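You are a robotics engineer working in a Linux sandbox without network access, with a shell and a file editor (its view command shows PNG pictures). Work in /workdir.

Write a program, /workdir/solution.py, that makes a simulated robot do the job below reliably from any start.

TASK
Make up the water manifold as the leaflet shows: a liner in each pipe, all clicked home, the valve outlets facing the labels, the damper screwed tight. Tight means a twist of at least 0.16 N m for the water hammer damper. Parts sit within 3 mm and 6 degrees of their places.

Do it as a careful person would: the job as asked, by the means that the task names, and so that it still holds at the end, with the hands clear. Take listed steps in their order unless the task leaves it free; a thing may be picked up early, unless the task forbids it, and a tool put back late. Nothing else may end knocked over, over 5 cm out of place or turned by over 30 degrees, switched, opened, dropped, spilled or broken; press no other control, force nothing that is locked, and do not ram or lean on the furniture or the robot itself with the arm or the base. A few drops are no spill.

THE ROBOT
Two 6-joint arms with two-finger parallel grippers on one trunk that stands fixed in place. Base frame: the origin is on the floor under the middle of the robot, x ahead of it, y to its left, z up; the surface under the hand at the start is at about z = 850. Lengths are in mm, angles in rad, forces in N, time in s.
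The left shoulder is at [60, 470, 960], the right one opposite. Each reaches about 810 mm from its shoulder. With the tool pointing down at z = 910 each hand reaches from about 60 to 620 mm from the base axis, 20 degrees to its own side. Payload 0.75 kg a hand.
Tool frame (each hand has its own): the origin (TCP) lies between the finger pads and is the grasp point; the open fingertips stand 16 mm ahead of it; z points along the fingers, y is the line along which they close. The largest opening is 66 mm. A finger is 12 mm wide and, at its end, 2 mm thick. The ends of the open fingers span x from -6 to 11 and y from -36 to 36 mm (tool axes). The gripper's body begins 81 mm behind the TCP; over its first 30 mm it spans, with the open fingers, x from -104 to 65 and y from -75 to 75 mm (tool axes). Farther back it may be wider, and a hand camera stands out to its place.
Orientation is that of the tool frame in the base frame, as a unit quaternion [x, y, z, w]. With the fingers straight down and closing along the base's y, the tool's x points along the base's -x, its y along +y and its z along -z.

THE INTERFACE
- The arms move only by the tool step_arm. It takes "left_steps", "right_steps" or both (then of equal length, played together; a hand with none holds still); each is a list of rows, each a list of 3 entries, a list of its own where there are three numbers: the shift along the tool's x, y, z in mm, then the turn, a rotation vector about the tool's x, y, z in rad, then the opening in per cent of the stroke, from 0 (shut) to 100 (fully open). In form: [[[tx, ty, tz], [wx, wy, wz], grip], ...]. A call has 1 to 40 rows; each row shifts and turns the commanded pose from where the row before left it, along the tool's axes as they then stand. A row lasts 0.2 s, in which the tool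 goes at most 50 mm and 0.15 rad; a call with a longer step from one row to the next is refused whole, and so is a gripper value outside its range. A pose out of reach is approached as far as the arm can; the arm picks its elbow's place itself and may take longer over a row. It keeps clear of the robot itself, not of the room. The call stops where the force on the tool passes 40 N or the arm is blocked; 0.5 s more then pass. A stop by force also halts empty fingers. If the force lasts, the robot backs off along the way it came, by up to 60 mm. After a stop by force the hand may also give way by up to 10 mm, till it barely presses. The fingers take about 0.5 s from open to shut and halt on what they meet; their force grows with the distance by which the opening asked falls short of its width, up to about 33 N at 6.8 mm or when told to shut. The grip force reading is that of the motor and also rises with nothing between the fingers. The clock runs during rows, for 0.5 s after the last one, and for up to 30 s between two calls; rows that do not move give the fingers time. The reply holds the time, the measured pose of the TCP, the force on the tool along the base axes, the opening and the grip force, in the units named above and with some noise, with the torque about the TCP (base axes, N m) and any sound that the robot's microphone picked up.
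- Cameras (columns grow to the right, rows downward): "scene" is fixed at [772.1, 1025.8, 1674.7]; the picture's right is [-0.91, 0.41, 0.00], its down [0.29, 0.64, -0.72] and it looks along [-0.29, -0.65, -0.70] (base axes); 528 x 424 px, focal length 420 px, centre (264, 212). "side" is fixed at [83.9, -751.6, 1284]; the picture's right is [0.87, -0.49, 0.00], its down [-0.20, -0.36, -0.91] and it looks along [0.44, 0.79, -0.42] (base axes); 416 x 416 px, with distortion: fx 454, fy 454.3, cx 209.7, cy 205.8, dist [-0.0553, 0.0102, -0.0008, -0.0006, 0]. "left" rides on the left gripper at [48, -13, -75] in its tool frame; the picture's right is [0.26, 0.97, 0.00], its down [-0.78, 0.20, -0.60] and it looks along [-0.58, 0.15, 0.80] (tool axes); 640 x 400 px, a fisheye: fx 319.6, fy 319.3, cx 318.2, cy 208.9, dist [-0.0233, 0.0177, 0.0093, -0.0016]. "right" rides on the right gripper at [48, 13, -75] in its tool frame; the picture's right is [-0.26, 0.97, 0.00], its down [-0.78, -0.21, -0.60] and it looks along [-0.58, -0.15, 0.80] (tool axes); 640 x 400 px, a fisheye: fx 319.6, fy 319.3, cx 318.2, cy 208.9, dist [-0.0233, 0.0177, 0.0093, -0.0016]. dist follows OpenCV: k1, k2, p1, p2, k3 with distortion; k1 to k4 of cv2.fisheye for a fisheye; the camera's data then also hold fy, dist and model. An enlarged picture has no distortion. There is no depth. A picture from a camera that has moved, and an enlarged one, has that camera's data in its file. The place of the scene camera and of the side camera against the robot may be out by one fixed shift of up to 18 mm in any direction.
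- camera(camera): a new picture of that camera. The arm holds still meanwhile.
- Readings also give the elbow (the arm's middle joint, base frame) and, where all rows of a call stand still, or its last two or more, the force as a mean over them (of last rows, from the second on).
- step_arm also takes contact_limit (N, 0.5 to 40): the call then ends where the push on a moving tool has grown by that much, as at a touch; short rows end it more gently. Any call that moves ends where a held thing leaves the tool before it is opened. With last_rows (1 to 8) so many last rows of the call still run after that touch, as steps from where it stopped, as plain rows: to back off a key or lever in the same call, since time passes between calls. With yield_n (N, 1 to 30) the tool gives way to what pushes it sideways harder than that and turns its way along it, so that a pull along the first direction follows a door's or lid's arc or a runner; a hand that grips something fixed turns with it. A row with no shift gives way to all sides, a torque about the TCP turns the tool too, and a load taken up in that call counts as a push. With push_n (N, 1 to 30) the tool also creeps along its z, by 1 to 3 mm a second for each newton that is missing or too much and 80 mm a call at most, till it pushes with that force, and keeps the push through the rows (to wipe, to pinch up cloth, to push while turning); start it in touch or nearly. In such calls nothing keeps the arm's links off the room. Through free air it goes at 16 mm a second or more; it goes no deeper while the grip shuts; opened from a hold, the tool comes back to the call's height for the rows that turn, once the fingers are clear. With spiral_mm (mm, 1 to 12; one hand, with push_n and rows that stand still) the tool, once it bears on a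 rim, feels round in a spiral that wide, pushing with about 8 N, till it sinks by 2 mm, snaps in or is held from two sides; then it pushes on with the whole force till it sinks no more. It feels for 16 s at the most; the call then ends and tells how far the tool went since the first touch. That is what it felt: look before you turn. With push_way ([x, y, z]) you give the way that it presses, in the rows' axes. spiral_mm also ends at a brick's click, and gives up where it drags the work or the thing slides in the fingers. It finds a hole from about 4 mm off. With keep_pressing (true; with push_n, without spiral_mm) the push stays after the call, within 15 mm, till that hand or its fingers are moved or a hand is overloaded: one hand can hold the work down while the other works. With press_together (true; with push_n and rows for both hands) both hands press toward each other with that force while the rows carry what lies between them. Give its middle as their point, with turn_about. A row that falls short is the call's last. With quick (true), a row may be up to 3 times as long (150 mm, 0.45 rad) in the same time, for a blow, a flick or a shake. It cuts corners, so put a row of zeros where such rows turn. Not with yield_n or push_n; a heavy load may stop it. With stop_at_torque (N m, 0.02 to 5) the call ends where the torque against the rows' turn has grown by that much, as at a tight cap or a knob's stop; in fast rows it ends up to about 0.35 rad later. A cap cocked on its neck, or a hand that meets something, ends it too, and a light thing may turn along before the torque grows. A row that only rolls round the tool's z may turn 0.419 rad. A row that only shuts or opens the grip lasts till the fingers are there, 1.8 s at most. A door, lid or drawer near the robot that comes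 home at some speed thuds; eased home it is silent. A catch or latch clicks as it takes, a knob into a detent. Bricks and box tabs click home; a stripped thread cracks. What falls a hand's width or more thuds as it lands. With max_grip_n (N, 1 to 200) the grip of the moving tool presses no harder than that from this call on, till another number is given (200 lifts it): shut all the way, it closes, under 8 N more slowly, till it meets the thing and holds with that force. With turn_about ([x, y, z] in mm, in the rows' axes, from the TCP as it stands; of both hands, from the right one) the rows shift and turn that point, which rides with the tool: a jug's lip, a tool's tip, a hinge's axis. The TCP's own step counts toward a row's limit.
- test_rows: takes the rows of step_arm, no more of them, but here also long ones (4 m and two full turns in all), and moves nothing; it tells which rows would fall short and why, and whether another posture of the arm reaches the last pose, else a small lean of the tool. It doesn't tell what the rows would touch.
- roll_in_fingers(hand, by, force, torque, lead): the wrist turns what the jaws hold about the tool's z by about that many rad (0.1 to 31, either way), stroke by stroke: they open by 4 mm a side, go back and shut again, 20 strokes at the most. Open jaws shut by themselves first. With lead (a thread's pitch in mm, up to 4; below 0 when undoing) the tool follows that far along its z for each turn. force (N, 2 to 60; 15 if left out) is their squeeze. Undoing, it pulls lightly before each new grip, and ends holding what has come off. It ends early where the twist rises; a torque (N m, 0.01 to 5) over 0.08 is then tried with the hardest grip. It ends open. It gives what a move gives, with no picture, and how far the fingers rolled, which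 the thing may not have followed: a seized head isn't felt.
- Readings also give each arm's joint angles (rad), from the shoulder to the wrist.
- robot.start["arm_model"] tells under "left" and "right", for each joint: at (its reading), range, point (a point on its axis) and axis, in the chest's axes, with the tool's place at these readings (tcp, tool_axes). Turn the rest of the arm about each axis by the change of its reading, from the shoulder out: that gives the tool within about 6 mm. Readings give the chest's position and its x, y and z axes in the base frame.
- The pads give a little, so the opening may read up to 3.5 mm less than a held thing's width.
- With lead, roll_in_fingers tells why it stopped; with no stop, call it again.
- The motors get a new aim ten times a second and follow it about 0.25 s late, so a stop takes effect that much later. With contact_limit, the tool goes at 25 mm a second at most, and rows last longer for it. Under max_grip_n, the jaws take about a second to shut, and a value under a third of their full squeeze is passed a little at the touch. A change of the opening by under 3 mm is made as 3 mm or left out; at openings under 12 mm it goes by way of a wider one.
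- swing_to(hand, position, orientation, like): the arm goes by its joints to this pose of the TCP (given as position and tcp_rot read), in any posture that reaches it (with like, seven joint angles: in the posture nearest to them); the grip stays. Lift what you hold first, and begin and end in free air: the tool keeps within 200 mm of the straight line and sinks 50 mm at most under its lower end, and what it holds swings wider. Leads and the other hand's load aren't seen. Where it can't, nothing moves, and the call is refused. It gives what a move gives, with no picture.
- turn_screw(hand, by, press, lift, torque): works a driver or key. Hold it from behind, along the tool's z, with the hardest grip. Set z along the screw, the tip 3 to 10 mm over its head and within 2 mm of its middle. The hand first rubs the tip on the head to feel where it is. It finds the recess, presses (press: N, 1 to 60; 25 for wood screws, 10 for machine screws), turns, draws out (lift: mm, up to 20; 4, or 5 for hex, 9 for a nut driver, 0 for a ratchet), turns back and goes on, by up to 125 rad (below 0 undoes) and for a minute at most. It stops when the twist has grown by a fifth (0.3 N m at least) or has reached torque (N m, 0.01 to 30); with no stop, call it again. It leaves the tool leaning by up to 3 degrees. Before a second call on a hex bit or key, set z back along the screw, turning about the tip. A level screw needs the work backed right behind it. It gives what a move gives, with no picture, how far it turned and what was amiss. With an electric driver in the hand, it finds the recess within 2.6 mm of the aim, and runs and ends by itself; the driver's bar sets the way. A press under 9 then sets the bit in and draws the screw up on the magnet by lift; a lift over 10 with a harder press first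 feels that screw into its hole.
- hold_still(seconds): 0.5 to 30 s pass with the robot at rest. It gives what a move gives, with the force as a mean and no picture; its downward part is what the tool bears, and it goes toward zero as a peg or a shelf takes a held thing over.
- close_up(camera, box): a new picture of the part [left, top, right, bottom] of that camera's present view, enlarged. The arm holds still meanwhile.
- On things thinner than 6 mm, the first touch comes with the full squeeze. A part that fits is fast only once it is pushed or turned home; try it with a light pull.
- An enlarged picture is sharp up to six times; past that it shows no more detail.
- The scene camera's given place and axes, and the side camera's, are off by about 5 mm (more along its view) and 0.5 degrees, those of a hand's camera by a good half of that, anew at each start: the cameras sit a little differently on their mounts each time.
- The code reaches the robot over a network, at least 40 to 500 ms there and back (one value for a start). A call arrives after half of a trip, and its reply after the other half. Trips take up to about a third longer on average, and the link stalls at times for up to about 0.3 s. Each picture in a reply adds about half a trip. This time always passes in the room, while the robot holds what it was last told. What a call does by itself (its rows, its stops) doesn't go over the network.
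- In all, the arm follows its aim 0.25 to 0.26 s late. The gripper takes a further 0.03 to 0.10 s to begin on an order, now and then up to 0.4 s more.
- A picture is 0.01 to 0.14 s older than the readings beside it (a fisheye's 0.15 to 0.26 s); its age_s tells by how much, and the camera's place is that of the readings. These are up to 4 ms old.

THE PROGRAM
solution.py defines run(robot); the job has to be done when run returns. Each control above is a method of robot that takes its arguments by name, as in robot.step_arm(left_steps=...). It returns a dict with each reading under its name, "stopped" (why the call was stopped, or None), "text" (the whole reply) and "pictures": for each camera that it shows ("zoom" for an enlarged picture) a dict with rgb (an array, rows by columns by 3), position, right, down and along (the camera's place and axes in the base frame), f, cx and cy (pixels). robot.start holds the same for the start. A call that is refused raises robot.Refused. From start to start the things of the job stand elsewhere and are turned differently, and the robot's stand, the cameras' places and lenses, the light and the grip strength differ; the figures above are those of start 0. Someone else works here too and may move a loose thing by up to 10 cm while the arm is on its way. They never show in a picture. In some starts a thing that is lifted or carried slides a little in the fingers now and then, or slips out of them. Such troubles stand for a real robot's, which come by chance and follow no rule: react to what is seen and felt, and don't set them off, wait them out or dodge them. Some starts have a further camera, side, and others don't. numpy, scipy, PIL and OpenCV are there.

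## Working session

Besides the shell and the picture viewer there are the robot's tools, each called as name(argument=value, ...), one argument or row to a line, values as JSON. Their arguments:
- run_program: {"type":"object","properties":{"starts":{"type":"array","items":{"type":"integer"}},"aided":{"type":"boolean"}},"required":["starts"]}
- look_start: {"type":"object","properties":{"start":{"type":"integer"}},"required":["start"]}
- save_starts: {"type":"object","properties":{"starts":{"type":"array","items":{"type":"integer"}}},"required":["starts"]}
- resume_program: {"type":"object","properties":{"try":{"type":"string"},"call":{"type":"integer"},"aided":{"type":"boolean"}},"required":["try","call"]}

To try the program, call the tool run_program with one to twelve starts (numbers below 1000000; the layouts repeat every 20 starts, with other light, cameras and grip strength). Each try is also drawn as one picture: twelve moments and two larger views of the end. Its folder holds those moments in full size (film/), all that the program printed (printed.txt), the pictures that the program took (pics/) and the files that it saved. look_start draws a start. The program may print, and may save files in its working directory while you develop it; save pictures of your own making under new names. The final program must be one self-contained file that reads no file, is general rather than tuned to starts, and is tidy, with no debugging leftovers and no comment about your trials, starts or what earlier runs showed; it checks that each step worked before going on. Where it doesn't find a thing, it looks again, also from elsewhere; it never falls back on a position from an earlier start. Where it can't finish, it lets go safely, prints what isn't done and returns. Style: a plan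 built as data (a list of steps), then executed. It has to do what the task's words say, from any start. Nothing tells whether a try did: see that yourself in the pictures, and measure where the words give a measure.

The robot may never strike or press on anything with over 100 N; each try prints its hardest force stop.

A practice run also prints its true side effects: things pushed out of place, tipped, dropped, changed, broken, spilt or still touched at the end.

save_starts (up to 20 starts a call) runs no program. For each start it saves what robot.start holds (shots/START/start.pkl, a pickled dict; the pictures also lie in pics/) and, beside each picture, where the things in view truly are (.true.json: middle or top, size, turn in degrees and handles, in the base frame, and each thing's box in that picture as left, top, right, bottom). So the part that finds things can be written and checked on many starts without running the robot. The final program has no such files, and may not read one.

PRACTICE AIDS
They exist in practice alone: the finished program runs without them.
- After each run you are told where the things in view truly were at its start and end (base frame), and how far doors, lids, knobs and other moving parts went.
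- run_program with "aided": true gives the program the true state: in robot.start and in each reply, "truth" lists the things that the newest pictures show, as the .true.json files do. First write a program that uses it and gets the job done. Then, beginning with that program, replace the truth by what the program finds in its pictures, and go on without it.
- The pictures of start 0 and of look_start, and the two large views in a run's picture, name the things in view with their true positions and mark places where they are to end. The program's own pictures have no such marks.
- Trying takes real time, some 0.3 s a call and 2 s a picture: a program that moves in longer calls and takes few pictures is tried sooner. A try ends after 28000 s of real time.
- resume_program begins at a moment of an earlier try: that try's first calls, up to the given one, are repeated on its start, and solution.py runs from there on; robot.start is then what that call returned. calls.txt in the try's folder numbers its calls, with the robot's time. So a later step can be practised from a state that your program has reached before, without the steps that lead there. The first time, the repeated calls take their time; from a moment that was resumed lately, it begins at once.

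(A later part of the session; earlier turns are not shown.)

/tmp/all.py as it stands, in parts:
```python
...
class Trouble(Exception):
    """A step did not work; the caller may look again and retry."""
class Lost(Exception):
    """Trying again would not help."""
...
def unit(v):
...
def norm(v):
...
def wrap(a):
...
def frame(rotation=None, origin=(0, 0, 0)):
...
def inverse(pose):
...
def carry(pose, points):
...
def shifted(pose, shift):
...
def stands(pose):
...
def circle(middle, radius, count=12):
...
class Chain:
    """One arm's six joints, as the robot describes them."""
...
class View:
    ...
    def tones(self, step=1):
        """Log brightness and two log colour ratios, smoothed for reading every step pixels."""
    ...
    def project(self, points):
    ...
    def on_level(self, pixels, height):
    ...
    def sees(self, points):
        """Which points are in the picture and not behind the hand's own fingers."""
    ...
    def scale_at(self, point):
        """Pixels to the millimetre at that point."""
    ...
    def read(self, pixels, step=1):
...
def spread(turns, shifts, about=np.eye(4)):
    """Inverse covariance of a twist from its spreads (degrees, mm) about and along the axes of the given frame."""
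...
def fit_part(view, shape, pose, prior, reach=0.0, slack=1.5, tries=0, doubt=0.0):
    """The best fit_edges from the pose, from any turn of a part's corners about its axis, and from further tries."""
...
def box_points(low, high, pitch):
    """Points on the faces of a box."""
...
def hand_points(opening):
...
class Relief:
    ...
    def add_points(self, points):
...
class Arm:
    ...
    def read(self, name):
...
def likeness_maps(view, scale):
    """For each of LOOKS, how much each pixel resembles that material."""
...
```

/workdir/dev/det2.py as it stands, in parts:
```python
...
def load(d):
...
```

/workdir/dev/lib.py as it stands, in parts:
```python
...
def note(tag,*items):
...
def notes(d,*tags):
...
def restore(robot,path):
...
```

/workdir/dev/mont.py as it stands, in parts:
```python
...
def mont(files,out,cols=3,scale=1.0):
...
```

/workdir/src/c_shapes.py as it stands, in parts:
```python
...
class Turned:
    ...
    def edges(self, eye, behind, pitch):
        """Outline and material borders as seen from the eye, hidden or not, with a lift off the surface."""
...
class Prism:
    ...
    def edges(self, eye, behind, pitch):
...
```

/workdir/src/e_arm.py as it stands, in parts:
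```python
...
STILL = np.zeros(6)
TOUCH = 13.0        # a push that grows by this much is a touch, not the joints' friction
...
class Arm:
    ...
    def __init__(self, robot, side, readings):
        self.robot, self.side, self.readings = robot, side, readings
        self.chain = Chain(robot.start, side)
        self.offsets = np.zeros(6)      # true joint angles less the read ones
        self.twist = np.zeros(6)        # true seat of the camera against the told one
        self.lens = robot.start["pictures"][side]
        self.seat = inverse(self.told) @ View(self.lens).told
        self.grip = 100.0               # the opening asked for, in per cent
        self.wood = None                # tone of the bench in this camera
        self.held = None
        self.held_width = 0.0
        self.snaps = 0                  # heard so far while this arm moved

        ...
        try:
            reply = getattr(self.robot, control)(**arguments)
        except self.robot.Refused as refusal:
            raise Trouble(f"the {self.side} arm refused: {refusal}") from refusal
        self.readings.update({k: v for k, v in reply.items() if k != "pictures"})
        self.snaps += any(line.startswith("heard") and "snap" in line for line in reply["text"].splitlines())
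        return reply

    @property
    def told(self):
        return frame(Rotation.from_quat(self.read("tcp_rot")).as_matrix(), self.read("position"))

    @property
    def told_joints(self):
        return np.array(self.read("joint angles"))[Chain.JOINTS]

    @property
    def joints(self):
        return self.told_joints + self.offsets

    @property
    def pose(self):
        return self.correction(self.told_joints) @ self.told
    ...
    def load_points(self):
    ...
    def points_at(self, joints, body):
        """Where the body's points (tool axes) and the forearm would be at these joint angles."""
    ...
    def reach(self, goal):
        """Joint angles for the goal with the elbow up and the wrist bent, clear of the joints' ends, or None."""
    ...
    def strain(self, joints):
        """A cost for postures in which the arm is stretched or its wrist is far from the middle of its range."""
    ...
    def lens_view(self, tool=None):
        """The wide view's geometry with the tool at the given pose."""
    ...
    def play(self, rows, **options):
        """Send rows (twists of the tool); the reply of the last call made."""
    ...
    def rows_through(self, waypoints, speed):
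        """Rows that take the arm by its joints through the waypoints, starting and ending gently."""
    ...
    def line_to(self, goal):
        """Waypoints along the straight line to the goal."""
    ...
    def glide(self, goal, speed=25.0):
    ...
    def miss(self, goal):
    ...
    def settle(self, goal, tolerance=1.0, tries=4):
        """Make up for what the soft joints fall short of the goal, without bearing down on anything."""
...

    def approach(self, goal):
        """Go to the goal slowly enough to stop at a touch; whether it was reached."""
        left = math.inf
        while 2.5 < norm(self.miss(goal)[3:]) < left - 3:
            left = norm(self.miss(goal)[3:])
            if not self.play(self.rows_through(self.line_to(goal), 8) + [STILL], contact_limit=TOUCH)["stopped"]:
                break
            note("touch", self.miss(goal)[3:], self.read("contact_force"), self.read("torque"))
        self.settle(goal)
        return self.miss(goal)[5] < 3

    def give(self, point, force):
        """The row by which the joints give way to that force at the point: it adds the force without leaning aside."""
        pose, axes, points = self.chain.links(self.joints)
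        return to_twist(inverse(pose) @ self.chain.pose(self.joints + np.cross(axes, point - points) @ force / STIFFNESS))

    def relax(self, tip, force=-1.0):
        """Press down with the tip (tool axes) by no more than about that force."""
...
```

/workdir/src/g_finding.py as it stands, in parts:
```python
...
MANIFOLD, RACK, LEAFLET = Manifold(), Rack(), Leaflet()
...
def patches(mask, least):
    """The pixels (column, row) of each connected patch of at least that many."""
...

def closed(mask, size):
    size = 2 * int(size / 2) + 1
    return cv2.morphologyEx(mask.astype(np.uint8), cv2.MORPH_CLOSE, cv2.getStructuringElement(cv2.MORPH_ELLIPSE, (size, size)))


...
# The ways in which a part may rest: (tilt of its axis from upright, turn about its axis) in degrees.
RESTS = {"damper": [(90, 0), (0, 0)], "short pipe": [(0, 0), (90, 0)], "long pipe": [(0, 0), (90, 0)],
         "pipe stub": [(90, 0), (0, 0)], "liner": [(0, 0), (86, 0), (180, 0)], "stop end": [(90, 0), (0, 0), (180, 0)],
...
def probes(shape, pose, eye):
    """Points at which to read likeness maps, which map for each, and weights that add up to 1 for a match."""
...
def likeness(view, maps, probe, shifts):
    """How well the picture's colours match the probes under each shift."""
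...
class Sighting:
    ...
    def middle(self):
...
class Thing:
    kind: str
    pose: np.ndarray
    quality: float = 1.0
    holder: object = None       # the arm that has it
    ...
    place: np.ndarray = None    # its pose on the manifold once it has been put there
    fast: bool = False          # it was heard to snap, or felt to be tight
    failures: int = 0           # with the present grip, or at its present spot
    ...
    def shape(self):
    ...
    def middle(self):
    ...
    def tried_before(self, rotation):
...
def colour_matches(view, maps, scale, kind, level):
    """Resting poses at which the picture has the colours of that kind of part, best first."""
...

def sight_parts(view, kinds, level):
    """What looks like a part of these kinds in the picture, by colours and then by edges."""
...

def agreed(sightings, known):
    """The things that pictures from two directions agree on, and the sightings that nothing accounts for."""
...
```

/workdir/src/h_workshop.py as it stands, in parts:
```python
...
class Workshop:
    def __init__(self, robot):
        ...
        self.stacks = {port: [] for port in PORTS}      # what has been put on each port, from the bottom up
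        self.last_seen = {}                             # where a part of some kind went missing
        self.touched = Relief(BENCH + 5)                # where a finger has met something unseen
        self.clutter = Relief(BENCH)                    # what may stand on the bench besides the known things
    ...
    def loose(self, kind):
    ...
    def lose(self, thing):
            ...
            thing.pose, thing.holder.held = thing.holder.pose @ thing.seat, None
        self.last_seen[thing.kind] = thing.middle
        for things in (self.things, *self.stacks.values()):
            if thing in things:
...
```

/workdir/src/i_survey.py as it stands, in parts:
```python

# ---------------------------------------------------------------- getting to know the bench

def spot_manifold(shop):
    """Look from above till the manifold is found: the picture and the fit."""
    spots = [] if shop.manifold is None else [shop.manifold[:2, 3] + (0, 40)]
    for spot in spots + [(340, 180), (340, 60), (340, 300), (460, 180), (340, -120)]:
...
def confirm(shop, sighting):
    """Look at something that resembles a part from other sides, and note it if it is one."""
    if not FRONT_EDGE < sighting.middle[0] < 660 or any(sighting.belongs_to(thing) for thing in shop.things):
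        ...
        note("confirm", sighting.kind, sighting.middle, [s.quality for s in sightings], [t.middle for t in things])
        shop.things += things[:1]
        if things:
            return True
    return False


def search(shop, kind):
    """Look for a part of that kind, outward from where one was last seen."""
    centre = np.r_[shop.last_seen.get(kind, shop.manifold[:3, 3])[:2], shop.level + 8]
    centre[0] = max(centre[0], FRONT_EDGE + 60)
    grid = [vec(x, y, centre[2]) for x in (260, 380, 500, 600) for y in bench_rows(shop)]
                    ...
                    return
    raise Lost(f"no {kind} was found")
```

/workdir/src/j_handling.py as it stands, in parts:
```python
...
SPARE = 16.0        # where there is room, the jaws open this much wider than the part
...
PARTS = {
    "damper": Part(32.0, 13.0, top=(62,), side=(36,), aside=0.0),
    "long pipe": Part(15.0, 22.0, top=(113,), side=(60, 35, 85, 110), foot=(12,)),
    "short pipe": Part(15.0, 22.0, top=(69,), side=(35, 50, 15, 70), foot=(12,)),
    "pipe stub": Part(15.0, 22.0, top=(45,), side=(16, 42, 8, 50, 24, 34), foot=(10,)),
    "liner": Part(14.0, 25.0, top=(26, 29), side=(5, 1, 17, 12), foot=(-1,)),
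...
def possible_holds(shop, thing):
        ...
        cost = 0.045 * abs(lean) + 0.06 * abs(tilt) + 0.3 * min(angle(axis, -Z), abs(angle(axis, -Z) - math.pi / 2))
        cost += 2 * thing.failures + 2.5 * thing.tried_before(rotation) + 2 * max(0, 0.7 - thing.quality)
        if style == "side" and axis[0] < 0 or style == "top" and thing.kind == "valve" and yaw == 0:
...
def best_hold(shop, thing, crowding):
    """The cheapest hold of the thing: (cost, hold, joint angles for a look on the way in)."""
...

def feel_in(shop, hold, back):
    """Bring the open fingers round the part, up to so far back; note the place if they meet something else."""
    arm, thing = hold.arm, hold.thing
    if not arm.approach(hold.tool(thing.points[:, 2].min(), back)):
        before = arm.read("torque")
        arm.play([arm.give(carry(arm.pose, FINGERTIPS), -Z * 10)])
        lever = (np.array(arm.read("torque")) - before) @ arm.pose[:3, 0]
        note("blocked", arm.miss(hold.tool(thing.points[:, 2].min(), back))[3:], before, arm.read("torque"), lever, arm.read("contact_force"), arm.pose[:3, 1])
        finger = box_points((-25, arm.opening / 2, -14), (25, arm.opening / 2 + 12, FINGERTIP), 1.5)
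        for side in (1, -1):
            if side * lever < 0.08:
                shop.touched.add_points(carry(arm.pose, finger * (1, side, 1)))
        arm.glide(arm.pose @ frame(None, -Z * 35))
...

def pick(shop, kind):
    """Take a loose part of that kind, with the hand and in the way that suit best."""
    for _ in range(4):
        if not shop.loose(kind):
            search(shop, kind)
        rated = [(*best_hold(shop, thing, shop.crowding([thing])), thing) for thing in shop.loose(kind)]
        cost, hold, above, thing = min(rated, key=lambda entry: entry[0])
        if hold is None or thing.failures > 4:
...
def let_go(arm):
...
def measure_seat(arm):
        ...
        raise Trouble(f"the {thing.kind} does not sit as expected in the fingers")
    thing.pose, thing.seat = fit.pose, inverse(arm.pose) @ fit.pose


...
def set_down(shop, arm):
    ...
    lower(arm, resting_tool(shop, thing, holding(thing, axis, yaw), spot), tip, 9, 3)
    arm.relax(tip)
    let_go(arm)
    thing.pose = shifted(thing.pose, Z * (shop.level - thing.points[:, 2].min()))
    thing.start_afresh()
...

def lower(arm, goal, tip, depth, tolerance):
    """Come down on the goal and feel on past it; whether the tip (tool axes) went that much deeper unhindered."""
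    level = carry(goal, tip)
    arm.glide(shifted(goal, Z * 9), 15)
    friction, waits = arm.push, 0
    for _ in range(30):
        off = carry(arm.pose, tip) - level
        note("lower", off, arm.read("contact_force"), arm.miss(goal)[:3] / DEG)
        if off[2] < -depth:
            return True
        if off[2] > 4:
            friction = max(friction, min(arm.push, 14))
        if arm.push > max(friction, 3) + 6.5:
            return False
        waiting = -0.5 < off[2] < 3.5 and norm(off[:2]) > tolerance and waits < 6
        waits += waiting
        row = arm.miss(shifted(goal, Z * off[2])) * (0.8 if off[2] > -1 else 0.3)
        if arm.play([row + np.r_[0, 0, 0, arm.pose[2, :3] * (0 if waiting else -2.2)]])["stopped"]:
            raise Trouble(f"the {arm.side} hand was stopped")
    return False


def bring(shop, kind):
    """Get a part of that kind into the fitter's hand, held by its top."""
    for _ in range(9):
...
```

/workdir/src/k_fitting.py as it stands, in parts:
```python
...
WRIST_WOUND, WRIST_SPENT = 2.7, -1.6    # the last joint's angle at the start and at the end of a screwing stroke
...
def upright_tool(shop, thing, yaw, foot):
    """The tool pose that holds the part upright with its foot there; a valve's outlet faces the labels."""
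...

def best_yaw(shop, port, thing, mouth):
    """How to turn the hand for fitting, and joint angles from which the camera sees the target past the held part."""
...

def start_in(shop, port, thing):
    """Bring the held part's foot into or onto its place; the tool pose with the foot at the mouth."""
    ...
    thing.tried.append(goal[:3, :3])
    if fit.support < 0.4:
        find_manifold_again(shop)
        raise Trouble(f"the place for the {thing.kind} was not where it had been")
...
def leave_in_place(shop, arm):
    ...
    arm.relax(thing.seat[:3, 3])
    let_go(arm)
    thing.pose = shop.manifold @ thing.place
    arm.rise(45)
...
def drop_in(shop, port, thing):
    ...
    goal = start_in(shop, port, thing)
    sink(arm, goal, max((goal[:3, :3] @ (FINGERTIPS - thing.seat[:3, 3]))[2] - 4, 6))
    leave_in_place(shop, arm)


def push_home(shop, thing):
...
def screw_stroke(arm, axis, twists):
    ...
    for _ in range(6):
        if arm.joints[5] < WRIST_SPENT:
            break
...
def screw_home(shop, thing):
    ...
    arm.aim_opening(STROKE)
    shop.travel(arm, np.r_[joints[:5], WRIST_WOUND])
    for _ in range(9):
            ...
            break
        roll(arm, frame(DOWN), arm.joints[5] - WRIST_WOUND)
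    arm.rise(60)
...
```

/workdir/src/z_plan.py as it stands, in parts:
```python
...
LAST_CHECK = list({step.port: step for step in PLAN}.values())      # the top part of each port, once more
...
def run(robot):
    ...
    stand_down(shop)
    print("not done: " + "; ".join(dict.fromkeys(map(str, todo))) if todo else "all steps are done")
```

```bash
cd /workdir; python3 - <<'E'
import sys;sys.path.insert(0,'dev')
from lib import *
from mont import mont
outs=[]
for s in (0,1,3,8,9,12):
    d=f'runs/025_start{s}'
    shop=restore(None,d+'/cp_0.pkl')
    whites={'left':[],'right':[]}
    for n,tag,it in notes(d,'sight'):
        v,fit=it[:2]
        if fit.support<.6: continue
        pts=carry(fit.pose,[LABEL_AT+Y*i*60+(x,y,0) for i in(-1,-2) for x in(-6,6) for y in range(-22,23,4)])
        ok=v.sees(pts)
        if ok.sum()>10: whites[v.arm.side].append(np.median(v.read(v.project(pts[ok])),axis=0))
    print(s,[(a.side,a.wood.round(2).tolist(),np.median(whites[a.side],0).round(2).tolist()) for a in shop.arms])
    P=[t for t in shop.things if 'pipe' in t.kind and stands(t.pose)]
    poses=[t.pose for t in P] or [frame(None,(418,406,856)),frame(None,(462,405,856))]
    hs=[]
    for n,tag,it in notes(d,'tile'):
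        v=it[0]
        if v.arm.side!='left' or n>80: continue
        for p in poses:
            pts=carry(p,[(0,0,z) for z in range(35,70,4)])
            if v.sees(pts).all(): hs.append(np.median(v.read(v.project(pts)),axis=0))
        if s==12 and n in(44,60):
            v.arm.wood=shop.left.wood
            m=likeness_maps(v,v.scale_at(v.on_level(v.size/2,shop.level)));outs+= [v.rgb[:,:,::-1],np.dstack([m[1]*255]*3).astype(np.uint8)]
    print('   pipes',np.percentile(hs,[10,50,90],axis=0).round(2).tolist())
mont(outs,'v/m.png',4,0.5)
E
```

```text
0 [('left', [5.340000152587891, 0.25999999046325684, 0.47999998927116394], [5.630000114440918, -0.0, 0.0]), ('right', [5.300000190734863, 0.25999999046325684, 0.46000000834465027], [5.619999885559082, 0.019999999552965164, 0.029999999329447746])]
   pipes [[4.54, 0.03, -0.1], [4.69, 0.13, 0.14], [5.1, 0.18, 0.18]]
1 [('left', [5.179999828338623, 0.36000001430511475, 0.7099999785423279], [5.570000171661377, 0.03999999910593033, 0.05999999865889549]), ('right', [5.429999828338623, 0.15000000596046448, 0.46000000834465027], [5.630000114440918, -0.0, 0.0])]
   pipes [[4.68, 0.07, 0.07], [4.88, 0.14, 0.16], [5.19, 0.21, 0.27]]
3 [('left', [5.389999866485596, 0.33000001311302185, 0.6399999856948853], [5.630000114440918, -0.0, 0.019999999552965164]), ('right', [5.380000114440918, 0.11999999731779099, 0.3499999940395355], [5.610000133514404, -0.07999999821186066, -0.09000000357627869])]
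   pipes [[4.69, 0.25, 0.29], [4.98, 0.29, 0.37], [5.07, 0.33, 0.47]]
8 [('left', [5.449999809265137, 0.1899999976158142, 0.4000000059604645], [5.630000114440918, -0.0, 0.0]), ('right', [5.449999809265137, 0.1599999964237213, 0.25999999046325684], [5.630000114440918, -0.0, -0.0])]
   pipes [[4.54, -0.04, -0.11], [4.84, 0.13, 0.17], [5.23, 0.19, 0.32]]
9 [('left', [5.369999885559082, 0.23999999463558197, 0.5899999737739563], [5.630000114440918, -0.0, 0.009999999776482582]), ('right', [5.369999885559082, 0.17000000178813934, 0.4300000071525574], [5.610000133514404, -0.019999999552965164, -0.019999999552965164])]
   pipes [[4.8, 0.06, 0.12], [4.88, 0.13, 0.22], [5.12, 0.16, 0.27]]
12 [('left', [5.420000076293945, 0.3400000035762787, 0.5699999928474426], [5.610000133514404, 0.05000000074505806, 0.07999999821186066]), ('right', [5.539999961853027, 0.17000000178813934, 0.3199999928474426], [5.630000114440918, -0.0, 0.0])]
   pipes [[4.76, 0.32, 0.34], [4.89, 0.35, 0.41], [5.05, 0.38, 0.47]]
```

View /workdir/v/m.png

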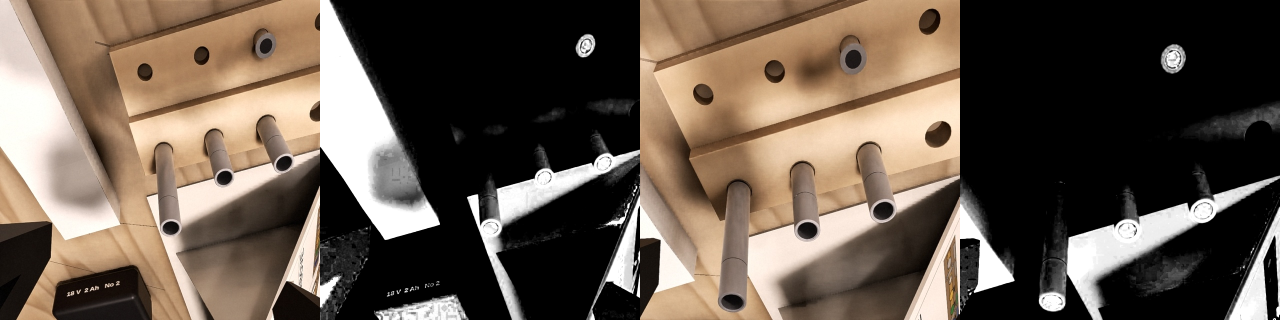

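```bash
cd /workdir; cp -r src src_025; cat > dev/ed.py <<'E'
def sub(path,*pairs):
    p='/workdir/src/'+path;s=open(p).read()
    for a,b in zip(pairs[::2],pairs[1::2]):
        assert s.count(a)==1,(path,s.count(a),a[:80])
        s=s.replace(a,b)
    open(p,'w').write(s)
def between(path,a,b,new):
    p='/workdir/src/'+path;s=open(p).read()
    i=s.index(a);j=s.index(b,i+1) if b else len(s)
    open(p,'w').write(s[:i]+new+s[j:])
E
python3 - <<'E'
import sys;sys.path.insert(0,'dev')
from ed import *
# arm
between('e_arm.py','    def approach(self, goal):','    def give(','''    def approach(self, goal):
        """Go to the goal slowly enough to stop at a touch; whether it was reached."""
        for limit in TOUCH + vec(0, 3, 6):
            if not self.play(self.rows_through(self.line_to(goal), 8) + [STILL], contact_limit=limit)["stopped"]:
                break
            note("touch", self.miss(goal)[3:], self.read("contact_force"), self.read("torque"))
        self.settle(goal, tries=6)
        return self.miss(goal)[5] < 3.5

''')
sub('e_arm.py','''        self.offsets = np.zeros(6)      # true''','''        self.handed = -np.sign(self.chain.axes[5] @ self.chain.tool[:3, 2])     # the last joint's sense, counterclockwise
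        self.offsets = np.zeros(6)      # true''',
'''    @property
    def pose(self):''','''    @property
    def wound(self):
        """How far the last joint stands counterclockwise of its middle, seen along the fingers."""
        return self.handed * self.joints[5]

    @property
    def pose(self):''')
# handling
between('j_handling.py','def feel_in(','def pick(','''def feel_in(shop, hold, back):
    """Bring the open fingers round the part, up to so far back; note the place if they meet something else."""
    arm, thing = hold.arm, hold.thing
    if not arm.approach(hold.tool(thing.points[:, 2].min(), back)):
        note("blocked", arm.miss(hold.tool(thing.points[:, 2].min(), back))[3:], arm.read("torque"), arm.read("contact_force"), arm.pose[:3, 1])
        finger = box_points((-12, arm.opening / 2, 4), (12, arm.opening / 2 + 8, FINGERTIP), 1.5)
        shop.touched.add_points(carry(arm.pose, np.vstack([finger, finger * (1, -1, 1)])))
        arm.glide(arm.pose @ frame(None, -Z * 35))
        raise Trouble(f"a finger met something beside the {thing.kind}")


''')
sub('j_handling.py','''        if not shop.loose(kind):
            search(shop, kind)
        rated = [(*best_hold(shop, thing, shop.crowding([thing])), thing) for thing in shop.loose(kind)]
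''','''        rated = [(*best_hold(shop, thing, shop.crowding([thing])), thing) for thing in candidates(shop, kind)]
''',
''' + 2 * max(0, 0.7 - thing.quality)''','',
'''    arm.relax(tip)
    let_go(arm)
    thing.pose = shifted''','''    let_go(arm)
    thing.pose = shifted''',
'''    thing.pose, thing.seat = fit.pose, inverse(arm.pose) @ fit.pose
''','''    thing.pose, thing.seat, thing.quality = fit.pose, inverse(arm.pose) @ fit.pose, max(thing.quality, fit.support)
''')
between('j_handling.py','def lower(','def bring(','''def lower(arm, goal, tip, depth, tolerance):
    """Come down on the goal and feel on past it; whether the tip (tool axes) went that much deeper unhindered."""
    level = carry(goal, tip)
    arm.glide(shifted(goal, Z * 10), 15)
    friction, waits = arm.push, 0
    for _ in range(40):
        off = carry(arm.pose, tip) - level
        note("lower", off, arm.read("contact_force"), arm.miss(goal)[:3] / DEG)
        if off[2] < -depth:
            return True
        if off[2] > 4:
            friction = max(friction, min(arm.push, 14))
        if arm.push > max(friction, 3) + 6.5:
            return False
        waiting = -0.5 < off[2] < 5 and norm(off[:2]) > tolerance * (1 + waits / 8) and waits < 12
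        waits += waiting
        shift = -off * (1, 1, 0) * (0.7 if off[2] > -1 else 0.3) - Z * (0 if waiting else 2.2)
        slant = arm.miss(goal)[:3] * 0.7 * (np.abs(arm.miss(goal)[:3]) > 0.7 * DEG)
        if arm.play([np.r_[slant, shift @ arm.pose[:3, :3] - np.cross(slant, tip)]])["stopped"]:
            raise Trouble(f"the {arm.side} hand was stopped")
    return False


''')
# finding
sub('g_finding.py','''"short pipe": [(0, 0), (90, 0)], "long pipe": [(0, 0), (90, 0)],''','''"short pipe": [(90, 0)], "long pipe": [(90, 0)],''',
'''def closed(mask, size):
    size = 2 * int(size / 2) + 1
    return cv2.morphologyEx(mask.astype(np.uint8), cv2.MORPH_CLOSE, cv2.getStructuringElement(cv2.MORPH_ELLIPSE, (size, size)))
''','''def closed(image, size):
    """The image with its dark gaps of under that many pixels filled."""
    size = 2 * int(size / 2) + 1
    return cv2.morphologyEx(image.astype(np.float32), cv2.MORPH_CLOSE, cv2.getStructuringElement(cv2.MORPH_ELLIPSE, (size, size)))
''')
between('g_finding.py','def sight_parts(','def agreed(','''def bore_matches(view, kind, level):
    """Upright poses of a pipe whose open top lies on a round dark patch of the bore's size."""
    top = level + SHAPES[kind].length
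    scale, light = view.scale_at(view.on_level(view.size / 2, top)), view.tones()[..., 0]
    for patch in patches(closed(light, 14 * scale) - light > 0.5, 40 * scale ** 2):
        spots = view.on_level(patch, top)
        widths = 4 * np.sqrt(np.abs(np.linalg.eigvalsh(np.cov(spots[:, :2].T))))
        if np.all(np.abs(widths - 11.6) < 2.2) and view.sees(spots.mean(0)[None])[0]:
            yield Sighting(kind, frame(None, spots.mean(0) - Z * SHAPES[kind].length), view, 0.9)


def refined(sighting):
    """The sighting with its pose fitted to the picture's edges."""
    prior = spread((1, 1, 8), (5, 5, 3), frame(sighting.pose[:3, :3].T, sighting.shape.middle))
    fit = fit_part(sighting.view, sighting.shape, sighting.pose, prior, 3, tries=6 * (sighting.kind == "damper"))
    sighting.pose, sighting.support = fit.pose, fit.support
    return sighting


def sight_parts(view, kinds, level):
    """What looks like a part of these kinds in the picture, by colours and then by edges."""
    scale = view.scale_at(view.on_level(view.size / 2, level))
    maps, sightings = likeness_maps(view, scale), []
    for kind in kinds:
        for sighting in map(refined, colour_matches(view, maps, scale, kind, level)):
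            points, _, weights = probe = probes(sighting.shape, sighting.pose, view.eye)
            sighting.colour = likeness(view, maps, probe, [np.zeros(3)])[0]
            if sighting.quality > 0.28 and view.sees(points[weights > 0]).mean() > 0.8:
                sightings.append(sighting)
        if SHAPES[kind].colour == "grey":       # upright, a grey pipe takes on the colour of the wood around it
            sightings += [s for s in map(refined, bore_matches(view, kind, level)) if s.support > 0.55]
    return sightings


''')
sub('h_workshop.py','''        self.last_seen = {}                             # where a part of some kind went missing
''','''        self.lost = []                                  # things that were not found again where they had been
''','''        self.last_seen[thing.kind] = thing.middle
''','''        self.lost.append(thing)
''')
sub('i_survey.py','''# ---------------------------------------------------------------- getting to know the bench
''','''# ---------------------------------------------------------------- getting to know the bench

SURE = 0.56     # a thing of lower quality may be something else that resembles the part

''',
'''        shop.things += things[:1]
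        if things:
            return True
    return False
''','''        if things:
            things[0].quality -= 0.1 * sum(lost.quality < SURE and norm(lost.middle - things[0].middle) < 40 for lost in shop.lost)
            shop.things.append(things[0])
            return things[0].quality >= SURE
    return False
''',
'''    """Look at something that resembles a part from other sides, and note it if it is one."""''',
'''    """Look at something that resembles a part from other sides and note it if the views agree; whether it surely is one."""''',
'''    centre = np.r_[shop.last_seen.get(kind, shop.manifold[:3, 3])[:2], shop.level + 8]
''','''    places = [shop.manifold[:3, 3]] + [thing.middle for thing in shop.lost if thing.kind == kind and thing.quality >= SURE]
    centre = np.r_[places[-1][:2], shop.level + 8]
''',
'''                    return
    raise Lost(f"no {kind} was found")
''','''                    return


def candidates(shop, kind):
    """The loose parts of that kind; a doubtful one only where a search brings no better."""
    if not any(thing.quality >= SURE for thing in shop.loose(kind)):
        search(shop, kind)
    if not shop.loose(kind):
        raise Lost(f"no {kind} was found")
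    least = min(SURE, max(thing.quality for thing in shop.loose(kind)))
    return [thing for thing in shop.loose(kind) if thing.quality >= least]
''')
# fitting
between('k_fitting.py','def best_yaw(','def start_in(','''def lookouts(arm, thing, tool, mouth):
    """(cost, shift in tool axes) for places a little above the tool's, from which the camera sees the mouth past the part."""
    ring, found = circle(mouth, 12 if "pipe" in thing.kind or thing.kind == "damper" else 8, 16), {}
    across = unit(tool[:3, 1] * (1, 1, 0))
    for rise, x, y in itertools.product((25, 13), range(-48, 49, 6), range(-30, 31, 6)):
        shift = Z * rise + np.cross(across, Z) * x + across * y
        view = arm.lens_view(shifted(tool, shift))
        view.screens = [(thing.shape, shifted(tool, shift) @ thing.seat)]
        seen = view.sees(np.vstack([ring, 1.4 * (ring - mouth) + mouth]) - Z * 3 * (thing.shape.colour != "mirror")).mean()
        option = (6 * (1 - seen) + math.hypot(x, y) / 25 + (rise < 20), shift @ tool[:3, :3])
        found[rise, np.sign(y)] = min(option, found.get((rise, np.sign(y)), option), key=lambda option: option[0])
    return list(found.values())


def best_yaw(shop, port, thing, mouth):
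    """How to turn the hand for fitting, and joint angles from which the camera sees the target."""
    arm, depth, options = shop.fitter, PARTS[thing.kind].depth, []
    crowding, body = shop.crowding(but=shop.stacks[port]), np.vstack([hand_points(arm.opening + SPARE), *arm.load_points()])
    places = lookouts(arm, thing, upright_tool(shop, thing, 0, mouth), mouth)
    for yaw in np.arange(0, 360, 360 if thing.kind == "valve" else 15) * DEG:
        tool = upright_tool(shop, thing, yaw, mouth)
        home, above = (arm.reach(shifted(tool, Z * height)) for height in (-depth, 10))
        if home is None or above is None:
            continue
        cost = crowding(arm.points_at(home, hand_points(arm.opening + SPARE))) + arm.strain(home) + 0.6 * thing.tried_before(tool[:3, :3])
        cost += -0.3 * arm.handed * home[5] if thing.kind == "damper" else 0.1 * abs(wrap(yaw))
        for extra, shift in places:
            joints = arm.reach(tool @ frame(None, shift))
            if joints is not None and np.abs(joints - home).max() < 1:
                options.append((cost + extra + crowding(arm.points_at(joints, body)), yaw, joints))
    if not options:
        thing.failures = 2
        raise Trouble(f"the {thing.kind} cannot be brought to its place as it is held")
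    note("yaw", min(options, key=lambda option: option[0])[1] / DEG, min(option[0] for option in options), *min(places, key=lambda p: p[0]))
    return min(options, key=lambda option: option[0])[1:]


''')
sub('k_fitting.py',' - Z * 3 * (thing.shape.colour != "mirror")','',
'''    if fit.support < 0.4:
        find_manifold_again''','''    if fit.support < 0.4 or fit.count < 20:
        thing.failures += len(thing.tried) > 2
        find_manifold_again''',
'''- 4, 6))
    leave_in_place(shop, arm)
''','''- 4, 6))
    leave_in_place(shop, arm)
    thing.fast = True
''',
'if arm.joints[5] < WRIST_SPENT','if arm.wound < WRIST_SPENT',
'np.r_[joints[:5], WRIST_WOUND]','np.r_[joints[:5], arm.handed * WRIST_WOUND]',
'arm.joints[5] - WRIST_WOUND','arm.wound - WRIST_WOUND')
sub('z_plan.py','''"; ".join(dict.fromkeys(map(str, todo))) if todo''','''"; ".join(map(str, todo[:-len(LAST_CHECK)] or todo[:1])) if todo''')
sub('g_finding.py','''    fast: bool = False          # it was heard to snap, or felt to be tight''','''    fast: bool = False          # it was heard to snap or felt to be tight, or needs neither''')
E
python3 - <<'E'
import sys,time;sys.path.insert(0,'/workdir/dev')
from lib import *
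for s in (0,1,3,8,9,12):
    d=f'/workdir/runs/025_start{s}'
    shop=restore(None,d+'/cp_0.pkl');S=[];t=time.time()
    for n,tag,it in notes(d,'tile'):
        v=it[0]
        if n>41: continue
        v.arm=getattr(shop,v.arm.side)
        v.screens=[(LEAFLET,shop.leaflet)]
        for k in('long pipe','short pipe'):
            S+=[x for x in map(refined,bore_matches(v,k,shop.level)) if x.support>.55]
    T,singles=agreed(S,[])
    print(s,len(S),f'{time.time()-t:.1f}s',[(t.kind[:5],t.middle.round().tolist(),round(t.quality,2)) for t in T],[(x.kind[:5],x.middle.round().tolist(),round(x.quality,2)) for x in singles])
a=Workshop.__new__(Workshop)
import pickle
st=pickle.load(open('/workdir/shots/0/start.pkl','rb'))
for side in('left','right'):
    c=Chain(st,side);print(-np.sign(c.axes[5]@c.tool[:3,2]))
E
```

```text
0 8 5.4s [('short', [304.0, 404.0, 899.0], 0.74), ('short', [346.0, 405.0, 899.0], 0.73)] [('long ', [393.0, 405.0, 931.0], 0.62)]
1 8 5.6s [('short', [289.0, 447.0, 901.0], 0.59), ('short', [333.0, 449.0, 901.0], 0.56), ('long ', [378.0, 450.0, 923.0], 0.55)] []
3 12 5.7s [('short', [438.0, 501.0, 897.0], 0.71), ('short', [394.0, 504.0, 897.0], 0.71), ('long ', [483.0, 498.0, 919.0], 0.68)] []
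8 8 5.2s [('short', [350.0, 362.0, 900.0], 0.63), ('long ', [393.0, 357.0, 922.0], 0.61), ('short', [306.0, 368.0, 900.0], 0.61)] []
9 9 5.4s [('long ', [397.0, 404.0, 920.0], 0.65), ('short', [310.0, 404.0, 898.0], 0.62), ('short', [353.0, 404.0, 898.0], 0.59)] []
12 11 5.5s [('short', [372.0, 406.0, 898.0], 0.74), ('short', [417.0, 405.0, 898.0], 0.71), ('long ', [461.0, 405.0, 920.0], 0.64)] []
1.0
-1.0
```

```bash
cd /workdir && ls && ls src dev && wc -l src/*.py && cat dev/lib.py && cat dev/n.sh dev/m.sh
```

```text
dev
pics
runs
shots
solution.py
src
src_022
src_023
src_025
src_old
start0
v
dev:
__pycache__
an1.py
an2.py
cal0.npy
cal1.py
cal9.npy
col.py
col2.py
det.py
det2.py
dprof.py
ed.py
exp.py
fing.py
geo1.py
geo2.py
geo3.py
geo4.py
geo5.py
geo6.py
kin.py
lay.py
lay2.py
leaf.py
lib.py
m.sh
mont.py
n.sh
ortho.py
prof.py
rack.py
reach.py
relief.py
relief2.py
sfm.py
show.py
sol_dev.py
st.py
t1.py
t_crisp.py
t_damp.py
t_ik.py
t_meet.py
t_rack.py
t_seat.py
x.py

src:
a_geometry.py
b_view.py
c_shapes.py
d_bench.py
e_arm.py
f_calibration.py
g_finding.py
h_workshop.py
i_survey.py
j_handling.py
k_fitting.py
z_plan.py
   178 src/a_geometry.py
   235 src/b_view.py
   347 src/c_shapes.py
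    84 src/d_bench.py
   235 src/e_arm.py
    42 src/f_calibration.py
   330 src/g_finding.py
   133 src/h_workshop.py
   181 src/i_survey.py
   425 src/j_handling.py
   363 src/k_fitting.py
    91 src/z_plan.py
  2644 total
"""loads the sources as one module; note() is the development log"""
import glob as _g, pickle as _p, os as _o, time as _t
for _f in sorted(_g.glob('/workdir/src/*.py')):
    exec(compile(open(_f).read(),_f,'exec'),globals())
np.set_printoptions(linewidth=200,suppress=True,precision=2)
_N=[0]
def pack(v):
    d={k:x for k,x in v.__dict__.items() if k not in('blurred','arm','rgb','screens')}
    d['jpg']=cv2.imencode('.jpg',v.rgb[:,:,::-1],[cv2.IMWRITE_JPEG_QUALITY,96])[1];d['side']=v.arm.side if hasattr(v,'arm') else None;d['wood']=getattr(getattr(v,'arm',None),'wood',None)
    return d
class _A: pass
def unpack(d):
    v=View.__new__(View);v.__dict__.update(d);v.rgb=np.ascontiguousarray(cv2.imdecode(d['jpg'],1)[:,:,::-1]);v.blurred={};v.screens=[];v.arm=_A();v.arm.side=d['side'];v.arm.wood=d['wood'];return v
def note(tag,*items):
    _N[0]+=1;out=[];txt=[]
    for i in items:
        if isinstance(i,View): out.append(pack(i));txt.append('view')
        elif isinstance(i,Shape): out.append(i);txt.append('')
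        elif isinstance(i,Fit): out.append(i.__dict__);txt.append(f'fit {i.support:.2f}/{i.count:.0f}')
        else: out.append(i);txt.append(str(i) if not isinstance(i,float) else f'{i:.2f}')
    with open('notes.pkl','ab') as f: _p.dump((_N[0],tag,out),f)
    with open('notes.txt','a') as f: print(_N[0],tag,*[t[:300].replace('\n',' ') for t in txt],file=f)
def notes(d,*tags):
    out=[]
    with open(d+'/notes.pkl','rb') as f:
        while True:
            try: n,tag,items=_p.load(f)
            except EOFError: return out
            if not tags or tag in tags:
                out.append((n,tag,[unpack(i) if isinstance(i,dict) and 'jpg' in i else Fit(**i) if isinstance(i,dict) and 'support' in i else i for i in items]))
def tw(M): return to_twist(M)*[57.3,57.3,57.3,1,1,1]
def overlay(v,shape,pose,im=None,col=(255,0,255)):
    im=np.ascontiguousarray(v.rgb[:,:,::-1]).copy() if im is None else im
    for u in Outline(v,shape,pose).pixels:
        cv2.circle(im,(int(round(u[0]*16)),int(round(u[1]*16))),14,col,-1,cv2.LINE_AA,4)
    return im

_call=Arm.call
CALLS=[0]
def _counted(self,control,**a):
    r=_call(self,control,**a);CALLS[0]+=1
    if control not in('camera','close_up','test_rows'):
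        t=r['text'];extra=[l for l in t.split('\n') if not l.startswith(('left_','right_','chest','clock','left joints','right joints','stops so far'))]
        with open('moves.txt','a') as f: print(CALLS[0],self.side,control,{k:v for k,v in a.items() if not k.endswith('steps')},len(a.get(self.side+'_steps',[])),'t',r.get('clock'),self.pose[:3,3],'F',r.get(self.side+'_contact_force'),'op',r.get(self.side+'_opening'),r.get(self.side+'_grasp_force'),'STOP '+str(r['stopped']) if r['stopped'] else '',' | '.join(extra)[:400],file=f)
    return r
Arm.call=_counted
def checkpoint(w,name):
    rb=w.left.robot
    for a in w.arms: a.robot=None
    _p.dump((CALLS[0],w),open(f'cp_{name}.pkl','wb'))
    for a in w.arms: a.robot=rb
    return f'cp {name} call {CALLS[0]}'
def restore(robot,path):
    CALLS[0],w=_p.load(open(path,'rb'))
    for a in w.arms: a.robot=robot
    if robot is not None: w.left.readings.update({k:v for k,v in robot.start.items() if k not in('pictures',)})
    return w
def resume(robot,d,n,upto=99):
    shop=restore(robot,f'/workdir/runs/{d}/cp_{n}.pkl')
    try:
        P=PLAN+LAST_CHECK
        for i in range(n,min(upto,len(P))):
            note("STEP",str(P[i]),shop.left.readings["clock"],checkpoint(shop,i));carry_out(shop,P[i])
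    except (Trouble,Lost) as t: print('stopped',t)
    stand_down(shop)
#!/bin/bash
# n.sh RUN from to : notes without the bulk
awk -v a=${2:-0} -v b=${3:-99999} '$1>=a && $1<=b' /workdir/runs/$1/notes.txt | grep -v " tile \| sight \| lower \| roll \| press \| tighten " | sed 's/np.float64//g; s/  */ /g' | cut -c1-${4:-190}
#!/bin/bash
awk -v a=${2:-0} -v b=${3:-99999} '$1>=a && $1<=b' /workdir/runs/$1/moves.txt | sed 's/step_arm {} //; s/  */ /g' | cut -c1-${4:-220}
```

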